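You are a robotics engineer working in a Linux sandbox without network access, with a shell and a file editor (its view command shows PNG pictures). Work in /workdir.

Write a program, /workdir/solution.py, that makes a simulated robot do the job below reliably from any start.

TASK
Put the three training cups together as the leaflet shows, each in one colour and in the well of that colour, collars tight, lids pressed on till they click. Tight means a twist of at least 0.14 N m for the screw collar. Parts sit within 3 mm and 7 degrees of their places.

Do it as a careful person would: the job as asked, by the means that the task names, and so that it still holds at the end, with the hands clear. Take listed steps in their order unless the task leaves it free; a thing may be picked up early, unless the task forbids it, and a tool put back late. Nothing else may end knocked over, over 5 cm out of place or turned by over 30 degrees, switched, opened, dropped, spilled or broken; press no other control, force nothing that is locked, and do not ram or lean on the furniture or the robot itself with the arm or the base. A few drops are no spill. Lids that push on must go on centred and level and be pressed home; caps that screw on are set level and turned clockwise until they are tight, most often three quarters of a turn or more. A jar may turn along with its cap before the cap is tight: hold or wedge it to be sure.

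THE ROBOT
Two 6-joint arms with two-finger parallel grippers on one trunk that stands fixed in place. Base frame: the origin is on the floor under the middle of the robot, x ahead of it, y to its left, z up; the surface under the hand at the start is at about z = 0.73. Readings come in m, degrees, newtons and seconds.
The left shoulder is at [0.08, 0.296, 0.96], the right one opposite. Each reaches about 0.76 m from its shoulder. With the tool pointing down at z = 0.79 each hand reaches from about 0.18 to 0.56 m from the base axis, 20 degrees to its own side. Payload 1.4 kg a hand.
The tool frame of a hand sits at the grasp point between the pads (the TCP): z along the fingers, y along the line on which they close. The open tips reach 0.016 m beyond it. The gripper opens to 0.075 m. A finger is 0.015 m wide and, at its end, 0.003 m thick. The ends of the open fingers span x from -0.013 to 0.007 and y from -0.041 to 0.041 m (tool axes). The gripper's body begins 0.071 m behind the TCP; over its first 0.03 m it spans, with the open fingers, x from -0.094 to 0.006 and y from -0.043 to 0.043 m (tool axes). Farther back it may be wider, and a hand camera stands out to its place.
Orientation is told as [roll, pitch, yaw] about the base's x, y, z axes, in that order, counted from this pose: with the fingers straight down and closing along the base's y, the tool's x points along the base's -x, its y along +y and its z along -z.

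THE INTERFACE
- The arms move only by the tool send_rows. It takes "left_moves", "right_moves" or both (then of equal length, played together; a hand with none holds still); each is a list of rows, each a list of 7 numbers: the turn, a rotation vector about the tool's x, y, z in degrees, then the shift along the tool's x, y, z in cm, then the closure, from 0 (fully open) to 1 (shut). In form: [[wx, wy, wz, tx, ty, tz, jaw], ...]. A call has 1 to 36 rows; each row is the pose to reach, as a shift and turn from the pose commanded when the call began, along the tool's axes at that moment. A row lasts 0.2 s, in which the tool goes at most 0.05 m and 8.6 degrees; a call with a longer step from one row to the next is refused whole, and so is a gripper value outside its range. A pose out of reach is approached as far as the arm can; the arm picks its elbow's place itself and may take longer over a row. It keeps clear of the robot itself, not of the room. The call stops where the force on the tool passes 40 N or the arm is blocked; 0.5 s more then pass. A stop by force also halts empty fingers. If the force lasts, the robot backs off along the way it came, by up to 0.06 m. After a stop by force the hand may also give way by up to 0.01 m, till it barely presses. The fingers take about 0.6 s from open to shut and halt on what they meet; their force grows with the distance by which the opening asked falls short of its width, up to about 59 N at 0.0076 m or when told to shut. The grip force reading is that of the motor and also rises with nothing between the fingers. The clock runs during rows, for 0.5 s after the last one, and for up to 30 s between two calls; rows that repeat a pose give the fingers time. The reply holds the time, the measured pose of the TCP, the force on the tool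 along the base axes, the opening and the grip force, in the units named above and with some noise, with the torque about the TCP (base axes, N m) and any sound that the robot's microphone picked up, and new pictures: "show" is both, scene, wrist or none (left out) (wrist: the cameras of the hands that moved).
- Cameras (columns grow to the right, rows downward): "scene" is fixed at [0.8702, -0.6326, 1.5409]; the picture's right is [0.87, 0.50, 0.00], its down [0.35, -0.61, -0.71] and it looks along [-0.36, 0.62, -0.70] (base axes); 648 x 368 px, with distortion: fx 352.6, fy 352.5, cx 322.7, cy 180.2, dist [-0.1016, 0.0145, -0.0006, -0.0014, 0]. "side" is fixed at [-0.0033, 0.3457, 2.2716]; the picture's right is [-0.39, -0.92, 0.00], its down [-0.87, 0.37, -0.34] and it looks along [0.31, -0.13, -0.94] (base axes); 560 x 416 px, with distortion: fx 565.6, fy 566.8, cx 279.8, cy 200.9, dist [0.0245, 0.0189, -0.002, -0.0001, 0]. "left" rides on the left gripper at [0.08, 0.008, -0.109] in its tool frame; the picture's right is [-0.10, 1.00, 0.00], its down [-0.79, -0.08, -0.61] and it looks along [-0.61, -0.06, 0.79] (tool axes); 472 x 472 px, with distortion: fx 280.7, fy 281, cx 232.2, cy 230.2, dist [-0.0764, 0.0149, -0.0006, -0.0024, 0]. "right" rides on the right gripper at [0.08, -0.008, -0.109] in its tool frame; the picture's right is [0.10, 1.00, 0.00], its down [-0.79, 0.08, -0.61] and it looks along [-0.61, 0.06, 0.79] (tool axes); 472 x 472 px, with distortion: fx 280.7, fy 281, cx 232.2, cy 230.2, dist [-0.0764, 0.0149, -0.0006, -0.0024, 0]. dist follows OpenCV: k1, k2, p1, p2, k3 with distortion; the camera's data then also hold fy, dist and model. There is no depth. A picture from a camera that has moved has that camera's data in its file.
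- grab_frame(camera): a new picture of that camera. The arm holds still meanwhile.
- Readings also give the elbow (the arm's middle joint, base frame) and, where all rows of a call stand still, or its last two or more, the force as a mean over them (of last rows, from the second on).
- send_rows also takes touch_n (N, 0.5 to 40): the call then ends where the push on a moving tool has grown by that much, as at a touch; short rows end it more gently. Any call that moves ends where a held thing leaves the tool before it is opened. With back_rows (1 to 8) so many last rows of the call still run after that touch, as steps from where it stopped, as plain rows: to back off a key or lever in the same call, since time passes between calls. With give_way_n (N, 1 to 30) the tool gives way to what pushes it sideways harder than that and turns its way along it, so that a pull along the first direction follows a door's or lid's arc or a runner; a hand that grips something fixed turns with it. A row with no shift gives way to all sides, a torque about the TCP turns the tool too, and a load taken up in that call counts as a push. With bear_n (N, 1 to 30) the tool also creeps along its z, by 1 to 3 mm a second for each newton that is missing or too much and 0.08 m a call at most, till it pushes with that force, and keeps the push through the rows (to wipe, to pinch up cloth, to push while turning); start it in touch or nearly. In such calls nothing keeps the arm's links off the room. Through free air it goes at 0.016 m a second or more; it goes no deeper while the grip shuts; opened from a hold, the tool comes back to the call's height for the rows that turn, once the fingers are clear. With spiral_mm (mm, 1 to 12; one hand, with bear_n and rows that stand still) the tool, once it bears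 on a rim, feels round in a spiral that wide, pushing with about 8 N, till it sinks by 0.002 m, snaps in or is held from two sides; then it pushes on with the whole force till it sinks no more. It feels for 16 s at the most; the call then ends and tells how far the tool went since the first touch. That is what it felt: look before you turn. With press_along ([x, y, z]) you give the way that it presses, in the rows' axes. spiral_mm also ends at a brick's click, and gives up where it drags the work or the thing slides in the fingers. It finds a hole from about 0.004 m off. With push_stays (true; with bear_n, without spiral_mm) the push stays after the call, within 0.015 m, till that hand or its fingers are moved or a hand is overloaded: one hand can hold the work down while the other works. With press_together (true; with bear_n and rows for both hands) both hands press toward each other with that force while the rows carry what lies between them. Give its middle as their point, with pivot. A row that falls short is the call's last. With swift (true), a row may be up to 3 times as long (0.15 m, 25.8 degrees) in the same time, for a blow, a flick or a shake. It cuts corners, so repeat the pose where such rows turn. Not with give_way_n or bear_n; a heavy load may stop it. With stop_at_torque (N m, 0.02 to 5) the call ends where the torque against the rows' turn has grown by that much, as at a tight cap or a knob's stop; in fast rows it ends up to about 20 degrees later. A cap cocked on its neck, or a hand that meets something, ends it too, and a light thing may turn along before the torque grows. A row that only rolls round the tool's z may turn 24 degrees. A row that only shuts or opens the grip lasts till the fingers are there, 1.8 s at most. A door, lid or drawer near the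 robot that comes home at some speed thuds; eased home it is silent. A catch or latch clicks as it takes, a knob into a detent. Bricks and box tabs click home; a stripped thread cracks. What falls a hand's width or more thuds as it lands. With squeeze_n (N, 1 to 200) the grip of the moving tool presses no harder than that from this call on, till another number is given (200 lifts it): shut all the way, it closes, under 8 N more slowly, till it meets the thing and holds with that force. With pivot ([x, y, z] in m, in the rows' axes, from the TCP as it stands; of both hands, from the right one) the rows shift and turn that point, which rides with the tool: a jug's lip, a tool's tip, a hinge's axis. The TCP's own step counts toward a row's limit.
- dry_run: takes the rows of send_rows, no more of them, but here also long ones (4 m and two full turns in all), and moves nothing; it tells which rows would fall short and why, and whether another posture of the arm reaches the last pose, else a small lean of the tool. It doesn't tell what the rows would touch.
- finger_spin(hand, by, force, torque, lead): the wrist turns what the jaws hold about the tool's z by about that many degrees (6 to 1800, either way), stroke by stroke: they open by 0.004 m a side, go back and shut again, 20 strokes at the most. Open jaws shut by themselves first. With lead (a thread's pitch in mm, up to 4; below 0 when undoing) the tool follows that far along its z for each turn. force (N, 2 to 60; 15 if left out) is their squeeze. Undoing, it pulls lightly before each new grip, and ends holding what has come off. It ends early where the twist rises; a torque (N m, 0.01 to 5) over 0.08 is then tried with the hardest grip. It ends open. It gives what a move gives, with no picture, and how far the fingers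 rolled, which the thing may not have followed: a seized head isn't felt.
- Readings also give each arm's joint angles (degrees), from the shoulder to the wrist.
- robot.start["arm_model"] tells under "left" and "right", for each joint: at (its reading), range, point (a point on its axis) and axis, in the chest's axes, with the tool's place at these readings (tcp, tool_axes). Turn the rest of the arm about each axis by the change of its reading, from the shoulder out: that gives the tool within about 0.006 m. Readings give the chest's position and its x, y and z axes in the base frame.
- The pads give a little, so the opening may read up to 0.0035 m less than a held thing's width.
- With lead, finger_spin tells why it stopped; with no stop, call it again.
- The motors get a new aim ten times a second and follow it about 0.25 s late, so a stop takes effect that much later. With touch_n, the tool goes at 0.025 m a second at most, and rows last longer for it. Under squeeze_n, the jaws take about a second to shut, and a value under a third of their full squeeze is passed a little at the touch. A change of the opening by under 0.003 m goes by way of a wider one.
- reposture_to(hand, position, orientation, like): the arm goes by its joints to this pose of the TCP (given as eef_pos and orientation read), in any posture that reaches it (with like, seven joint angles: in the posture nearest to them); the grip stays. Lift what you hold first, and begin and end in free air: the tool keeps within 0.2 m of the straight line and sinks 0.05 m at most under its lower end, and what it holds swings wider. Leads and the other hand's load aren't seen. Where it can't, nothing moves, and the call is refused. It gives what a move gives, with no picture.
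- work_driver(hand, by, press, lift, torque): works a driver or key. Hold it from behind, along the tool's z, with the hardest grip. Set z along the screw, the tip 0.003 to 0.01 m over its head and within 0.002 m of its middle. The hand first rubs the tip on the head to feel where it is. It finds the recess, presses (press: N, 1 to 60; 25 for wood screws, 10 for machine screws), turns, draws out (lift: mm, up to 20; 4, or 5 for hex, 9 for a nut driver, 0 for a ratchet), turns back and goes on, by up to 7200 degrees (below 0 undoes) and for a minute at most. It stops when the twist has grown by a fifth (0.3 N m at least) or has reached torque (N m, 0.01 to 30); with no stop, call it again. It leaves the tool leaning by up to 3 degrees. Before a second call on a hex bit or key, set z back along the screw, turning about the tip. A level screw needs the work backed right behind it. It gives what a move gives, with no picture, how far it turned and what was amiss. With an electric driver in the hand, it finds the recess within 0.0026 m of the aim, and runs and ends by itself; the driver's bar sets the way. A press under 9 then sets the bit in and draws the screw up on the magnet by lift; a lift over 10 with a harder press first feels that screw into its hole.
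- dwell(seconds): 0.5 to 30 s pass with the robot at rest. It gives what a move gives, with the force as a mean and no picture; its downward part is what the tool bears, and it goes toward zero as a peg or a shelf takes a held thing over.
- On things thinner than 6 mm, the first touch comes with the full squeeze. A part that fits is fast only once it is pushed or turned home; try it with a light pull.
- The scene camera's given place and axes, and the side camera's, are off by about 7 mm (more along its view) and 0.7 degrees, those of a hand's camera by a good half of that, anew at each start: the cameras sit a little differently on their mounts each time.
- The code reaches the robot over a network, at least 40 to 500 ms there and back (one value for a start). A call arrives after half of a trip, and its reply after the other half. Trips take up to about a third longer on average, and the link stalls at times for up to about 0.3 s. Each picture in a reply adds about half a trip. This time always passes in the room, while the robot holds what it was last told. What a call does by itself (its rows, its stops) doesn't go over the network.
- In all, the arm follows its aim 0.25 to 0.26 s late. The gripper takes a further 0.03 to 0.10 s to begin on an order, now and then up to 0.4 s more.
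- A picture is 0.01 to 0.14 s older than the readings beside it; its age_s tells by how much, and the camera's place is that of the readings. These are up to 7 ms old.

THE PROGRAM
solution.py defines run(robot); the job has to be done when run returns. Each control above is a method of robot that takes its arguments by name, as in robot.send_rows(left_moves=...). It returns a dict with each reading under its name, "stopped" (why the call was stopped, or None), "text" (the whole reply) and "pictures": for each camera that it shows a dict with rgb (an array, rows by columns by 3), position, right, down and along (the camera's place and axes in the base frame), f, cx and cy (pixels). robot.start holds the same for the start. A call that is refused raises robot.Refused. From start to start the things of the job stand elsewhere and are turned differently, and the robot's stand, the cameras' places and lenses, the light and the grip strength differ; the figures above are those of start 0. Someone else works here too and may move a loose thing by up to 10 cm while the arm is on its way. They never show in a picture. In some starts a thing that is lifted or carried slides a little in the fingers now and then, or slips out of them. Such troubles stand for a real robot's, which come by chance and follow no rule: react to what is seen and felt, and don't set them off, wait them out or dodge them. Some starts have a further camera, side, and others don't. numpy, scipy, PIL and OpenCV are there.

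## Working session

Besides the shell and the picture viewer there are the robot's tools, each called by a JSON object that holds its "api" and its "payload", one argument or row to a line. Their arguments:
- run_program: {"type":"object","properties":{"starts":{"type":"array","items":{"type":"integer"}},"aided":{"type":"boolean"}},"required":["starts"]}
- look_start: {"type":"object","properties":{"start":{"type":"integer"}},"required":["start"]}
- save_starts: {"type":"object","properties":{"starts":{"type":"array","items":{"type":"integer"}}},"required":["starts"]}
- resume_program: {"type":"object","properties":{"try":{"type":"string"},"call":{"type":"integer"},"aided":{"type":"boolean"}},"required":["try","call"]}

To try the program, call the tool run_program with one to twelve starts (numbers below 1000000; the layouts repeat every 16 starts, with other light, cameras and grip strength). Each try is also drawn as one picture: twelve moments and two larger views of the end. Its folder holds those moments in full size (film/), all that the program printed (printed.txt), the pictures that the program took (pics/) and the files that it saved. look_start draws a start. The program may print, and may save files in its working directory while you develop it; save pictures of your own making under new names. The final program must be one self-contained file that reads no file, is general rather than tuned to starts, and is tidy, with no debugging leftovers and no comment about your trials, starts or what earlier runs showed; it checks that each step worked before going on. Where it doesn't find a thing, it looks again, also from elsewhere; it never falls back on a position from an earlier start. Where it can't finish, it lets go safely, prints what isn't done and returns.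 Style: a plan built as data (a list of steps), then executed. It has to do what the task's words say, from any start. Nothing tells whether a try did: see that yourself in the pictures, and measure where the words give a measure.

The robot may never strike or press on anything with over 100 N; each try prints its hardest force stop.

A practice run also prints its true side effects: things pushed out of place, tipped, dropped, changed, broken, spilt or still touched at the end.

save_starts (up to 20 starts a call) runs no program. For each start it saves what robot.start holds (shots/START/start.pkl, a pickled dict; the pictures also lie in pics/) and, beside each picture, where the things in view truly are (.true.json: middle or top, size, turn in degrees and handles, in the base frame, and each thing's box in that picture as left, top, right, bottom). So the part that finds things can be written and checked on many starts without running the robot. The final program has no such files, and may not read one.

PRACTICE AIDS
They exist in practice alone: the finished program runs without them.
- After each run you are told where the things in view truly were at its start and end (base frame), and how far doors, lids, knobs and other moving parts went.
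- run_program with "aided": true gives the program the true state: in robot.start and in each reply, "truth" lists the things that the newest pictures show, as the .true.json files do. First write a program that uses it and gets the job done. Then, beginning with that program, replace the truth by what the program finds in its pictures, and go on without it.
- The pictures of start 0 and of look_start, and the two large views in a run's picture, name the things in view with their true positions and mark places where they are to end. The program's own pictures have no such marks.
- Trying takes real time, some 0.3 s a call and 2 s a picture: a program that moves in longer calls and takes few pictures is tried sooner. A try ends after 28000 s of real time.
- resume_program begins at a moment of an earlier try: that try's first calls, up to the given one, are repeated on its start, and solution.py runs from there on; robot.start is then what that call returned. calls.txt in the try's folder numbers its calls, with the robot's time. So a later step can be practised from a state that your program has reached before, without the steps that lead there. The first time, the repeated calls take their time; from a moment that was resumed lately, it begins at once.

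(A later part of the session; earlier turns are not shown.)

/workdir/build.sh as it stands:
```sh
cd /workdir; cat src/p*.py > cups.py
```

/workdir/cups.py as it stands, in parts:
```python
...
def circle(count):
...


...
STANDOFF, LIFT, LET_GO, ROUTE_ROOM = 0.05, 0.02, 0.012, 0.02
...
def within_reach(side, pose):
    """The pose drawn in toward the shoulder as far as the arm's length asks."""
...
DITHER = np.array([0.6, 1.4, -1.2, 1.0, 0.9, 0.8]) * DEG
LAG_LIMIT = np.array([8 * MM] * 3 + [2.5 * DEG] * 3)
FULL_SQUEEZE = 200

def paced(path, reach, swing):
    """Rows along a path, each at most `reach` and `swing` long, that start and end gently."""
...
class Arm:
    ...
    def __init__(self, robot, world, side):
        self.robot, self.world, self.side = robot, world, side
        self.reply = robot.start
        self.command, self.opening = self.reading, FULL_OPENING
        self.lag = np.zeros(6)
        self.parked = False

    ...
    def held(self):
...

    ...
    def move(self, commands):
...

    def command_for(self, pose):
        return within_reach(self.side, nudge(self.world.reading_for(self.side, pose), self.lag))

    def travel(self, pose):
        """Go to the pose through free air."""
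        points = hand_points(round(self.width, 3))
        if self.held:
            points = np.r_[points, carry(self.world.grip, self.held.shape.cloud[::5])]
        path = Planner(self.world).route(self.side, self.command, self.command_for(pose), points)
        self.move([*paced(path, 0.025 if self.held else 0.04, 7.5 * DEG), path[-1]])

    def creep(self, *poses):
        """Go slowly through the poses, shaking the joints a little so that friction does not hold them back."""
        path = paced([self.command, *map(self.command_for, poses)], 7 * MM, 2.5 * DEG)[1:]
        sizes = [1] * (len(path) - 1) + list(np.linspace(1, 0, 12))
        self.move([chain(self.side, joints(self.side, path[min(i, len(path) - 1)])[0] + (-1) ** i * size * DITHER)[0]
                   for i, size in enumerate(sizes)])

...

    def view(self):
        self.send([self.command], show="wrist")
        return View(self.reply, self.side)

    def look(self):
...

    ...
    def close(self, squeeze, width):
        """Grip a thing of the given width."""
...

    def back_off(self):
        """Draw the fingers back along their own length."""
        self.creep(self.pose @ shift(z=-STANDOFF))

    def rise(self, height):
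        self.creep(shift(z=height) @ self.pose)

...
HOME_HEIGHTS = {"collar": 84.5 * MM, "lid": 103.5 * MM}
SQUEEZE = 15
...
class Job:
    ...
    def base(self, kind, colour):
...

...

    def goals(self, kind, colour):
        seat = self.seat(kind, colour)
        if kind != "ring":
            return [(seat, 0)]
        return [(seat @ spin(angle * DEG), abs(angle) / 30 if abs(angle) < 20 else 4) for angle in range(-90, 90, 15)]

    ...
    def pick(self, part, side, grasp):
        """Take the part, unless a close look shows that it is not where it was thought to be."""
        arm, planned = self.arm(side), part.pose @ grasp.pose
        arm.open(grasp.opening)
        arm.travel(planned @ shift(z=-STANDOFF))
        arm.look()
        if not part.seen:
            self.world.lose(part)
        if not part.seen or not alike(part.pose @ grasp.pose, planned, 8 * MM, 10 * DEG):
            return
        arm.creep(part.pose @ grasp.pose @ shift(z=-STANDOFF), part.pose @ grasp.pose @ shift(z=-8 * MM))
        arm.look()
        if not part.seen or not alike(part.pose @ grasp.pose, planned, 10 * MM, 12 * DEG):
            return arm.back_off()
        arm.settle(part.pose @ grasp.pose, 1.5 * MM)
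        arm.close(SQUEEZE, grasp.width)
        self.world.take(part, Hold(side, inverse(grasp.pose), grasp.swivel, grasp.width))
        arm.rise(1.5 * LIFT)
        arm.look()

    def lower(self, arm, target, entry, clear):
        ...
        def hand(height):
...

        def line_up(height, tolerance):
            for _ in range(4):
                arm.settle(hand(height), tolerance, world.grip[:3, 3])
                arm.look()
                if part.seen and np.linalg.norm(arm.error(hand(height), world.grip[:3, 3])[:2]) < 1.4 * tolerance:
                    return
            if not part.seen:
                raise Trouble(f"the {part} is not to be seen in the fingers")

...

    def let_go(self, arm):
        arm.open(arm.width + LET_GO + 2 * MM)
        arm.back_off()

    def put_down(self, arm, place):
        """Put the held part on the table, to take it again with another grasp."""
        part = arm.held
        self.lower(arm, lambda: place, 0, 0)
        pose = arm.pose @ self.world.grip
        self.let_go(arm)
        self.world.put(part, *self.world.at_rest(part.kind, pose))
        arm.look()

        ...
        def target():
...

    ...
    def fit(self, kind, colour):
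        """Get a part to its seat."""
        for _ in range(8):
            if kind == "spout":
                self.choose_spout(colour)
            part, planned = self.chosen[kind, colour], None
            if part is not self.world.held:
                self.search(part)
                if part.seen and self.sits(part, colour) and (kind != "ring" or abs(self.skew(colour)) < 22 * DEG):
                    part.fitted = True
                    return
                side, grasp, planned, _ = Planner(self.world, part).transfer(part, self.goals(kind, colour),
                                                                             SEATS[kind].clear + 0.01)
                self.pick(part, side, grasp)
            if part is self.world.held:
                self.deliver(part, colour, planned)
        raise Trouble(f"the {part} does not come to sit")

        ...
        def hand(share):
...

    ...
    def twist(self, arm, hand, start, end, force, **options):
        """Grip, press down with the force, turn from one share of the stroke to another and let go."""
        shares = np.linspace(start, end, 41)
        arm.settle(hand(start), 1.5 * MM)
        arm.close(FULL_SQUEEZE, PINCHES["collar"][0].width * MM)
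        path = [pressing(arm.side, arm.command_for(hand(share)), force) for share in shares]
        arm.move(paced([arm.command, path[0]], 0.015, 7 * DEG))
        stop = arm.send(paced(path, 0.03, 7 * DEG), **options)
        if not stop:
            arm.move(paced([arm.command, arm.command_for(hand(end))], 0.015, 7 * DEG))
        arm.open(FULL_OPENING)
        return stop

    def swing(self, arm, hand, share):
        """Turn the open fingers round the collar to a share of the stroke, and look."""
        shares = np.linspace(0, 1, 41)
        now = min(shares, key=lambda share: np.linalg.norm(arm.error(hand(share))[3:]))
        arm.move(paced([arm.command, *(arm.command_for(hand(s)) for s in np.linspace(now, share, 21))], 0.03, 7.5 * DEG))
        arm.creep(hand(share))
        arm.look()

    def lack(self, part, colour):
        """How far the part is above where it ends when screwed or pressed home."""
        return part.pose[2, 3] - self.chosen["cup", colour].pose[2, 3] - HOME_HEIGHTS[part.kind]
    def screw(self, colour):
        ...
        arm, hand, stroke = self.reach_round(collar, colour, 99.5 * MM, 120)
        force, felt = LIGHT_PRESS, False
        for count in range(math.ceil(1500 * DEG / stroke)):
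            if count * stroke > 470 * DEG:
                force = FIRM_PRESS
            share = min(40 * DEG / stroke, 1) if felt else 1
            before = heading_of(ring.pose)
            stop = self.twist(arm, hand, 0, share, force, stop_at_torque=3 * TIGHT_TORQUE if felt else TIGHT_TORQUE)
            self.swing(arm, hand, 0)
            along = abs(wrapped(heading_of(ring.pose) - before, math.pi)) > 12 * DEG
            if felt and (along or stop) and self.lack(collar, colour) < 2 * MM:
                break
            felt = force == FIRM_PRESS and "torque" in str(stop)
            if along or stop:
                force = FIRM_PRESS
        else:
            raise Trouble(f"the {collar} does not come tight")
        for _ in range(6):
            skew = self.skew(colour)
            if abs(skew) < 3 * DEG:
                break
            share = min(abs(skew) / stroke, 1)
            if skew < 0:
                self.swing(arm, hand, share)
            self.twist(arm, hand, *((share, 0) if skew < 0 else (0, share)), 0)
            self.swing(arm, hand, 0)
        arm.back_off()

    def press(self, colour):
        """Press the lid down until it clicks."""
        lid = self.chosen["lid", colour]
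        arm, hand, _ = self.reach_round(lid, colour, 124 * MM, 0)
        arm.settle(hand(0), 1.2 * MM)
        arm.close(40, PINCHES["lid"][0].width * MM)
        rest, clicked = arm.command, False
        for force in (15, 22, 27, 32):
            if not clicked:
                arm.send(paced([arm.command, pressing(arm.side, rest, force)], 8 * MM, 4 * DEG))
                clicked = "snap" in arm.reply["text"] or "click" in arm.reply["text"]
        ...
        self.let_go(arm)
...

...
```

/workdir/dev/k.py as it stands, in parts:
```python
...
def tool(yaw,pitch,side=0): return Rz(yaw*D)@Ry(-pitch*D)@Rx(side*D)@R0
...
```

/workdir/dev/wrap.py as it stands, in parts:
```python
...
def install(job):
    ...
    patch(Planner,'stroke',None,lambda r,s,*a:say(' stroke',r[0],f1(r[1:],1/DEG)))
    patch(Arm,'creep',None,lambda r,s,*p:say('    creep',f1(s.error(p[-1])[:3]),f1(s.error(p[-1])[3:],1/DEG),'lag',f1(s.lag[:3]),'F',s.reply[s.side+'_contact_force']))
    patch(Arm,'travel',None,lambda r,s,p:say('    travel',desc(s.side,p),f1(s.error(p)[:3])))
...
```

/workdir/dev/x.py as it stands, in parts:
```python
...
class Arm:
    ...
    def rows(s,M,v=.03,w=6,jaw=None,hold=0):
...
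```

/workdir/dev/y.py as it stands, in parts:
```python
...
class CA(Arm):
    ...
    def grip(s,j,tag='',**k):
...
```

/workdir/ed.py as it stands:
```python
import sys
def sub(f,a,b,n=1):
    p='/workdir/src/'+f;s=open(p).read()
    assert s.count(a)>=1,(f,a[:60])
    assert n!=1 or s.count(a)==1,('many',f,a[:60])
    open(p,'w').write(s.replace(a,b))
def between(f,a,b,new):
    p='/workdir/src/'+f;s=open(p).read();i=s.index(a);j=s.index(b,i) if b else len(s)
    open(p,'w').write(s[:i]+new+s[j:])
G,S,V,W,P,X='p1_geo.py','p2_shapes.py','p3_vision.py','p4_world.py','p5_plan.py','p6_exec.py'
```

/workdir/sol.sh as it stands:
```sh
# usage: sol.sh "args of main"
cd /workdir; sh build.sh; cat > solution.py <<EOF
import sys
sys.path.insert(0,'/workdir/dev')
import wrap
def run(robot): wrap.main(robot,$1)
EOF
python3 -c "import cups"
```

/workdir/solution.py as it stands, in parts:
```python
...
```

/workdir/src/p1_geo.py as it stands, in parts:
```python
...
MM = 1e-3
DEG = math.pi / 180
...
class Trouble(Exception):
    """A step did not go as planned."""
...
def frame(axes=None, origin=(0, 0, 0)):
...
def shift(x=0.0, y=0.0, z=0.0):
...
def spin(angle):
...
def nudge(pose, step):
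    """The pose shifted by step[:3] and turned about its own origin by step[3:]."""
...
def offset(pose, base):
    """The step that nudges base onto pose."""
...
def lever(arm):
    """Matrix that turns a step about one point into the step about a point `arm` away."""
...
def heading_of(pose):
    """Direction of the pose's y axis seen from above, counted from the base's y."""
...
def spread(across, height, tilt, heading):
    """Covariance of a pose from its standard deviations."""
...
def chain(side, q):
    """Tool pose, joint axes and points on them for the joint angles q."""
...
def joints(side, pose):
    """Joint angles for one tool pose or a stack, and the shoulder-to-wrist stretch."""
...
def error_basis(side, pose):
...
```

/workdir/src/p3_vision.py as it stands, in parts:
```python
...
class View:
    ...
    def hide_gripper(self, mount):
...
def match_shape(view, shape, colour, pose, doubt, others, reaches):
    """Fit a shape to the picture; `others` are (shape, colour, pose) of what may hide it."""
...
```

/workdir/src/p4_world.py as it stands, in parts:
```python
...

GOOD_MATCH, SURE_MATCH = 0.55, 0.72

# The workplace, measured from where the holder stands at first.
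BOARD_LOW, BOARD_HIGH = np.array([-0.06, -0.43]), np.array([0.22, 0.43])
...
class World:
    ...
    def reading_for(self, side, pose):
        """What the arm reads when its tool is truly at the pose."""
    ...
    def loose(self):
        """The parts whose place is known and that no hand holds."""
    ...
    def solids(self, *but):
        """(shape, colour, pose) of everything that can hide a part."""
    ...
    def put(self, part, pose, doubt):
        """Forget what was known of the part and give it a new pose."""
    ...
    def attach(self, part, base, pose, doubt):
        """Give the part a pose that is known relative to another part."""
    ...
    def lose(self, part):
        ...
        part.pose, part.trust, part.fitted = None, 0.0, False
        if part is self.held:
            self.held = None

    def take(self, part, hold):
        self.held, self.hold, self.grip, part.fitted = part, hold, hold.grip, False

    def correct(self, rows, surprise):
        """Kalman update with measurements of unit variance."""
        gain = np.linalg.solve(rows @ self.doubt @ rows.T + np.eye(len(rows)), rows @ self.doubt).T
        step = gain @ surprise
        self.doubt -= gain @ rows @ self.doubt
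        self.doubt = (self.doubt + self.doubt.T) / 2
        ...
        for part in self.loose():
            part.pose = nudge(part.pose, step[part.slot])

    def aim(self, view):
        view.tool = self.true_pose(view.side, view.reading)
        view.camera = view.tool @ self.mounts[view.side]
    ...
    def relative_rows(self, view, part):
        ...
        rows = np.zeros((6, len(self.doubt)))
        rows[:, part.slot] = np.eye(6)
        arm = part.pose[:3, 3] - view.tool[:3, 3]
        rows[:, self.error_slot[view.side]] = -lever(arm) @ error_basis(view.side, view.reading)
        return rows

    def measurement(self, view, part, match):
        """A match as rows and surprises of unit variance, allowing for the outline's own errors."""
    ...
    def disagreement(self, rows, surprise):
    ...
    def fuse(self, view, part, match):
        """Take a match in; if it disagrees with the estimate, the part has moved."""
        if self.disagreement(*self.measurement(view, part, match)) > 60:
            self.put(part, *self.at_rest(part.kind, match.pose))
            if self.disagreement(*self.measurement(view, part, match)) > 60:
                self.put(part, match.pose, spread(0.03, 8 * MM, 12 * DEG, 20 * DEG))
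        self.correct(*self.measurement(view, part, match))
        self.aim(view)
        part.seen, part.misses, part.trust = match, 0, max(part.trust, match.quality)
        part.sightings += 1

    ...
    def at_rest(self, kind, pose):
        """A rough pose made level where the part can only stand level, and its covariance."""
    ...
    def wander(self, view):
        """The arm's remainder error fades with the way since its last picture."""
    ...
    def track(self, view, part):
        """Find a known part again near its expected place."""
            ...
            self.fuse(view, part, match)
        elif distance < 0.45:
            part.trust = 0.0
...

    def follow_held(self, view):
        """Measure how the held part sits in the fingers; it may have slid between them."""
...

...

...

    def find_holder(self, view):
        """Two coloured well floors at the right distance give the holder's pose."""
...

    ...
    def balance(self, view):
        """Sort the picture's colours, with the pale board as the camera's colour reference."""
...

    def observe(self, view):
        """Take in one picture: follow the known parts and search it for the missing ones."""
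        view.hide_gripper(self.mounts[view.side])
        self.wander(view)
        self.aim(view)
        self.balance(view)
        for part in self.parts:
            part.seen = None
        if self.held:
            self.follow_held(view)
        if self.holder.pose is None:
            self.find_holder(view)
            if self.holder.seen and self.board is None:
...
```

```bash
cd /workdir
python3 - <<'E'
from ed import *
# held part inside the filter
between(W,'    def follow_held(self, view):','    def find_holder','')
sub(W,'''        if self.held:
            self.follow_held(view)
''','''        if self.held:
            self.doubt[self.held.slot, self.held.slot] += self.grip_doubt(0.5 * MM, 0)
            self.track(view, self.held)
''')
sub(W,'''        self.held, self.hold, self.grip, part.fitted = part, hold, hold.grip, False
''','''        """From now on the part's state is its pose in the tool's frame."""
        self.held, self.hold, self.grip, part.fitted = part, hold, hold.grip, False
        self.put(part, part.pose, self.grip_doubt(2 * MM, 0.4 * MM))

    def grip_doubt(self, slide, play):
        """Covariance of a grip that may slide between the pads but hardly give across them."""
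        doubt = np.diag([slide, play, slide, 40 * play, 30 * slide, 40 * play]) ** 2
        doubt[3:, 3:] += np.outer(self.hold.swivel, self.hold.swivel) * (40 * slide) ** 2
        about = lever(self.grip[:3, 3] - (0, 0, 7 * MM))
        return about @ doubt @ about.T

    def jostle(self, parts, doubt):
        """The parts may have been moved a little, all together."""
        links = np.zeros((len(self.doubt), 6))
        for part in parts:
            links[part.slot] = lever(part.pose[:3, 3] - parts[0].pose[:3, 3])
        self.doubt += links @ doubt @ links.T
''')
sub(W,'''            part.pose = nudge(part.pose, step[part.slot])
''','''            part.pose = nudge(part.pose, step[part.slot])
        if self.held:
            self.grip = nudge(self.grip, step[self.held.slot])
''')
sub(W,'''        rows[:, part.slot] = np.eye(6)
        arm = part.pose[:3, 3] - view.tool[:3, 3]
        rows[:, self.error_slot[view.side]] = -lever(arm) @ error_basis(view.side, view.reading)
''','''        if part is self.held:
            rows[:, part.slot] = np.kron(np.eye(2), view.tool[:3, :3])
        else:
            rows[:, part.slot] = np.eye(6)
            arm = part.pose[:3, 3] - view.tool[:3, 3]
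            rows[:, self.error_slot[view.side]] = -lever(arm) @ error_basis(view.side, view.reading)
''')
between(W,'        if self.disagreement(*self.measurement(view, part, match)) > 60:\n            self.put(part, *self.at_rest','        self.correct(*self.measurement(view, part, match))\n        self.aim(view)\n        part.seen','''        if part is self.held:
            if self.disagreement(*self.measurement(view, part, match)) > 25:
                self.put(part, part.pose, self.grip_doubt(10 * MM, 0.5 * MM))
        elif self.disagreement(*self.measurement(view, part, match)) > 60:
            if part.sightings and np.linalg.norm(match.middle - view.camera[:3, 3]) > CLOSE_RANGE:
                part.trust = 0.0
                return
            self.put(part, *self.at_rest(part.kind, match.pose))
            if self.disagreement(*self.measurement(view, part, match)) > 60:
                self.put(part, match.pose, spread(0.03, 8 * MM, 12 * DEG, 20 * DEG))
''')
sub(W,'GOOD_MATCH, SURE_MATCH = 0.55, 0.72\n','GOOD_MATCH, SURE_MATCH = 0.55, 0.72\nCLOSE_RANGE = 0.42\n')
sub(W,'elif distance < 0.45:','elif distance < CLOSE_RANGE:')

# arm
sub(X,'LAG_LIMIT = np.array([8 * MM] * 3 + [2.5 * DEG] * 3)\n','USUAL_LAG = np.array([0, -0.1, -0.2, -0.2, 0, 0]) * DEG\n')
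sub(X,'self.lag = np.zeros(6)','self.lag = USUAL_LAG.copy()')
between(X,'    def command_for(self','    def travel(','''    def command_for(self, pose):
        reading = within_reach(self.side, self.world.reading_for(self.side, pose))
        return chain(self.side, joints(self.side, reading)[0] + self.lag)[0]

''')
between(X,'    def creep(self','    def view(','''    def glide(self, pose):
        self.move(paced([self.command, self.command_for(pose)], 0.012, 4 * DEG))

    def creep(self, *poses, free=True):
        """Go slowly through the poses, shaking the joints a little so that friction does not hold them back."""
        path = joints(self.side, np.array(paced([self.command, *map(self.command_for, poses)], 7 * MM, 2.5 * DEG)))[0]
        sizes = [1] * (len(path) - 2) + list(np.linspace(1, 0, 7))
        self.move([chain(self.side, path[min(i + 1, len(path) - 1)] + (-1) ** i * size * DITHER)[0]
                   for i, size in enumerate(sizes)])
        behind = path[-1] - joints(self.side, self.reading)[0]
        if free and np.abs(behind - self.lag).max() < 1.5 * DEG:
            self.lag += 0.25 * (behind - self.lag)

    def error(self, pose, point=(0, 0, 0)):
        """The step that is left to the pose, at a point of the tool."""
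        return offset(pose @ shift(*point), self.pose @ shift(*point))

    def settle(self, pose, tolerance=1.5 * MM):
        """Come to rest at the pose; its height counts half."""
        for _ in range(3):
            if np.linalg.norm(self.error(pose)[:3] * (1, 1, 0.5)) < tolerance:
                return
            self.creep(pose)
        if np.linalg.norm(self.error(pose)[:3]) > 6 * MM:
            raise Trouble(f"something is in the way of the {self.side} hand")

''')
sub(X,'self.creep(self.pose @ shift(z=-STANDOFF))','self.glide(self.pose @ shift(z=-STANDOFF))')
sub(X,'self.creep(shift(z=height) @ self.pose)','self.glide(shift(z=height + 4 * MM) @ self.pose)')
between(X,'        arm.creep(part.pose @ grasp.pose @ shift(z=-STANDOFF), part.pose @ grasp.pose @ shift(z=-8','        arm.close(SQUEEZE','''        hand = part.pose @ grasp.pose
        arm.creep(hand @ shift(z=-STANDOFF), hand)
        arm.settle(hand)
''')
between(X,'        def line_up(height','    def let_go','''        def astray(height):
            return arm.error(hand(height), world.grip[:3, 3])[:3]

        def line_up(height, tolerance):
            for _ in range(3):
                arm.creep(hand(height))
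                arm.look()
                if part.seen and np.linalg.norm(astray(height)[:2]) < tolerance:
                    return
            if not part.seen:
                raise Trouble(f"the {part} is not to be seen in the fingers")

        arm.travel(hand(clear + 0.018))
        arm.look()
        if clear > entry + 0.01:
            line_up(clear + 6 * MM, 3 * MM)
        if entry:
            line_up(entry + 5 * MM, 1.8 * MM)
        for depth in ([entry - 7 * MM] if entry > 0.01 else []) + [-MM]:
            arm.creep(hand(depth), free=False)
            for radius in (1.2 * MM, 2.2 * MM, None):
                if astray(depth)[2] > -3.5 * MM - MM * (depth < 0):
                    break
                if radius is None or not entry:
                    arm.creep(hand(entry + 5 * MM))
                    return False
                arm.creep(*(shift(*radius * point) @ hand(depth) for point in circle(6)), hand(depth), pace=1.5 * MM, free=False)
        return True

''')
sub(X,'def creep(self, *poses, free=True):','def creep(self, *poses, pace=7 * MM, free=True):')
sub(X,'*map(self.command_for, poses)], 7 * MM, 2.5 * DEG)','*map(self.command_for, poses)], pace, 2.5 * DEG)')
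sub(X,'''        self.let_go(arm)
        self.world.attach(part, self.base(part.kind, colour), target()''','''        self.let_go(arm)
        self.disturb(colour)
        self.world.attach(part, self.base(part.kind, colour), target()''')
sub(X,'''                    part.fitted = True
                    return
''','''                    return self.note_fitted(part, colour)
''')
sub(X,'''    def goals(self''','''    def note_fitted(self, part, colour):
        """A part that sits is level, and as near the middle of its base as its play allows."""
        seat = self.seat(part.kind, colour)
        home = part.kind in HOME_HEIGHTS
        pose = shift(*seat[:2, 3], part.pose[2, 3] if home else seat[2, 3]) @ spin(heading_of(part.pose))
        play = 1.2 * MM if part.kind == "spout" else 0.6 * MM
        self.world.attach(part, self.base(part.kind, colour), pose, spread(play, MM if home else 0.3 * MM, 0.3 * DEG, 2 * DEG))
        part.fitted = True

    def disturb(self, colour):
        """Work on a cup may shift it in its well, and the holder on the board."""
        world = self.world
        fitted = [part for part in world.loose() if part.fitted or part is world.holder]
        world.jostle(fitted, spread(0.5 * MM, 0, 0, 0.2 * DEG))
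        world.jostle([part for (_, tint), part in self.chosen.items() if tint == colour and part in fitted],
                     spread(0.5 * MM, 0, 0.1 * DEG, 0))

    def goals(self''')
sub(X,'arm.settle(hand(start), 1.5 * MM)','arm.settle(hand(start))')
sub(X,'arm.settle(hand(0), 1.2 * MM)','arm.settle(hand(0))')
sub(X,'''            self.swing(arm, hand, 0)
            along =''','''            self.swing(arm, hand, 0, colour)
            along =''')
sub(X,'''                self.swing(arm, hand, share)
''','''                self.swing(arm, hand, share, colour)
''')
sub(X,'''            self.swing(arm, hand, 0)
        arm.back_off()''','''            self.swing(arm, hand, 0, colour)
        arm.back_off()''')
sub(X,'def swing(self, arm, hand, share):','def swing(self, arm, hand, share, colour):')
sub(X,'''        arm.creep(hand(share))
        arm.look()
''','''        arm.creep(hand(share))
        self.disturb(colour)
        self.world.jostle([self.chosen["collar", colour]], spread(0.2 * MM, MM, 0, 0))
        self.world.find_heading(self.chosen["ring", colour], arm.view())
''')
sub(W,'''    def find_holder(self, view):''','''    def find_heading(self, ring, view):
        """Take in a picture after the ring may have turned on its cup by any angle."""
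        self.prepare(view)
        fits = [match_shape(view, ring.shape, ring.colour, ring.pose @ spin(angle * DEG), spread(MM, MM, DEG, 10 * DEG),
                            self.solids(ring), (10, 6, 3, 2)) for angle in range(0, 180, 15)]
        best = max(fits, key=lambda match: match.quality ** 3 * match.count if match else 0)
        if best:
            ring.pose = ring.pose @ spin(heading_of(best.pose) - heading_of(ring.pose))
        self.jostle([ring], spread(0, 0, 0, 10 * DEG))
        self.observe(view)

    def find_holder(self, view):''')
sub(W,'''    def observe(self, view):
        """Take in one picture: follow the known parts and search it for the missing ones."""
        view.hide_gripper(self.mounts[view.side])
        self.wander(view)
        self.aim(view)
        self.balance(view)
''','''    def prepare(self, view):
        view.hide_gripper(self.mounts[view.side])
        self.aim(view)
        self.balance(view)

    def observe(self, view):
        """Take in one picture: follow the known parts and search it for the missing ones."""
        self.wander(view)
        self.prepare(view)
''')
E
sed -i "s/patch(Arm,'creep',None,lambda r,s,\*p:say('    creep',f1(s.error(p\[-1\])\[:3\]),f1(s.error(p\[-1\])\[3:\],1\/DEG),'lag',f1(s.lag\[:3\])/patch(Arm,'creep',None,lambda r,s,*p,**k:say('    creep',*k,f1(s.error(p[-1])[:3]),f1(s.error(p[-1])[3:],1\/DEG)/" dev/wrap.py; grep -n "creep" dev/wrap.py; sh sol.sh ""
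```

```text
62:    patch(Arm,'creep',None,lambda r,s,*p,**k:say('    creep',*k,f1(s.error(p[-1])[:3]),f1(s.error(p[-1])[3:],1/DEG),'F',s.reply[s.side+'_contact_force']))
```

```bash
cd /workdir && ls && wc -l src/*.py && cat solution.py && cat sol.sh
```

```text
G.pkl
__pycache__
arm_start0_left.pkl
arm_start0_right.pkl
arm_start10_left.pkl
arm_start10_right.pkl
arm_start13_left.pkl
arm_start13_right.pkl
arm_start3_left.pkl
arm_start3_right.pkl
build.sh
cams.pkl
cups.py
dev
dt_004_start0_left.pkl
dt_004_start0_right.pkl
dt_004_start10_left.pkl
dt_004_start10_right.pkl
dt_004_start13_left.pkl
dt_004_start13_right.pkl
dt_004_start3_left.pkl
dt_004_start3_right.pkl
ed.py
f1.py
f2.py
fing.pkl
kin0.py
lab
lp.py
mont.py
o1.txt
o2.txt
pics
pix.npy
rl.py
runs
s1.py
s10.py
s2.py
s3.py
s4.py
s5.py
s6.py
s7.py
s8.py
s9.py
shots
sol.sh
solution.py
sq.sh
src
start0
t1.py
t10.py
t11.py
t2.py
t3.py
t4.py
t5.py
t6.py
t7.py
t8.py
t9.py
tr.py
v
  213 src/p1_geo.py
  190 src/p2_shapes.py
  321 src/p3_vision.py
  401 src/p4_world.py
  291 src/p5_plan.py
  567 src/p6_exec.py
 1983 total
import sys
sys.path.insert(0,'/workdir/dev')
import wrap
def run(robot): wrap.main(robot,)
# usage: sol.sh "args of main"
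cd /workdir; sh build.sh; cat > solution.py <<EOF
import sys
sys.path.insert(0,'/workdir/dev')
import wrap
def run(robot): wrap.main(robot,$1)
EOF
python3 -c "import cups"
```

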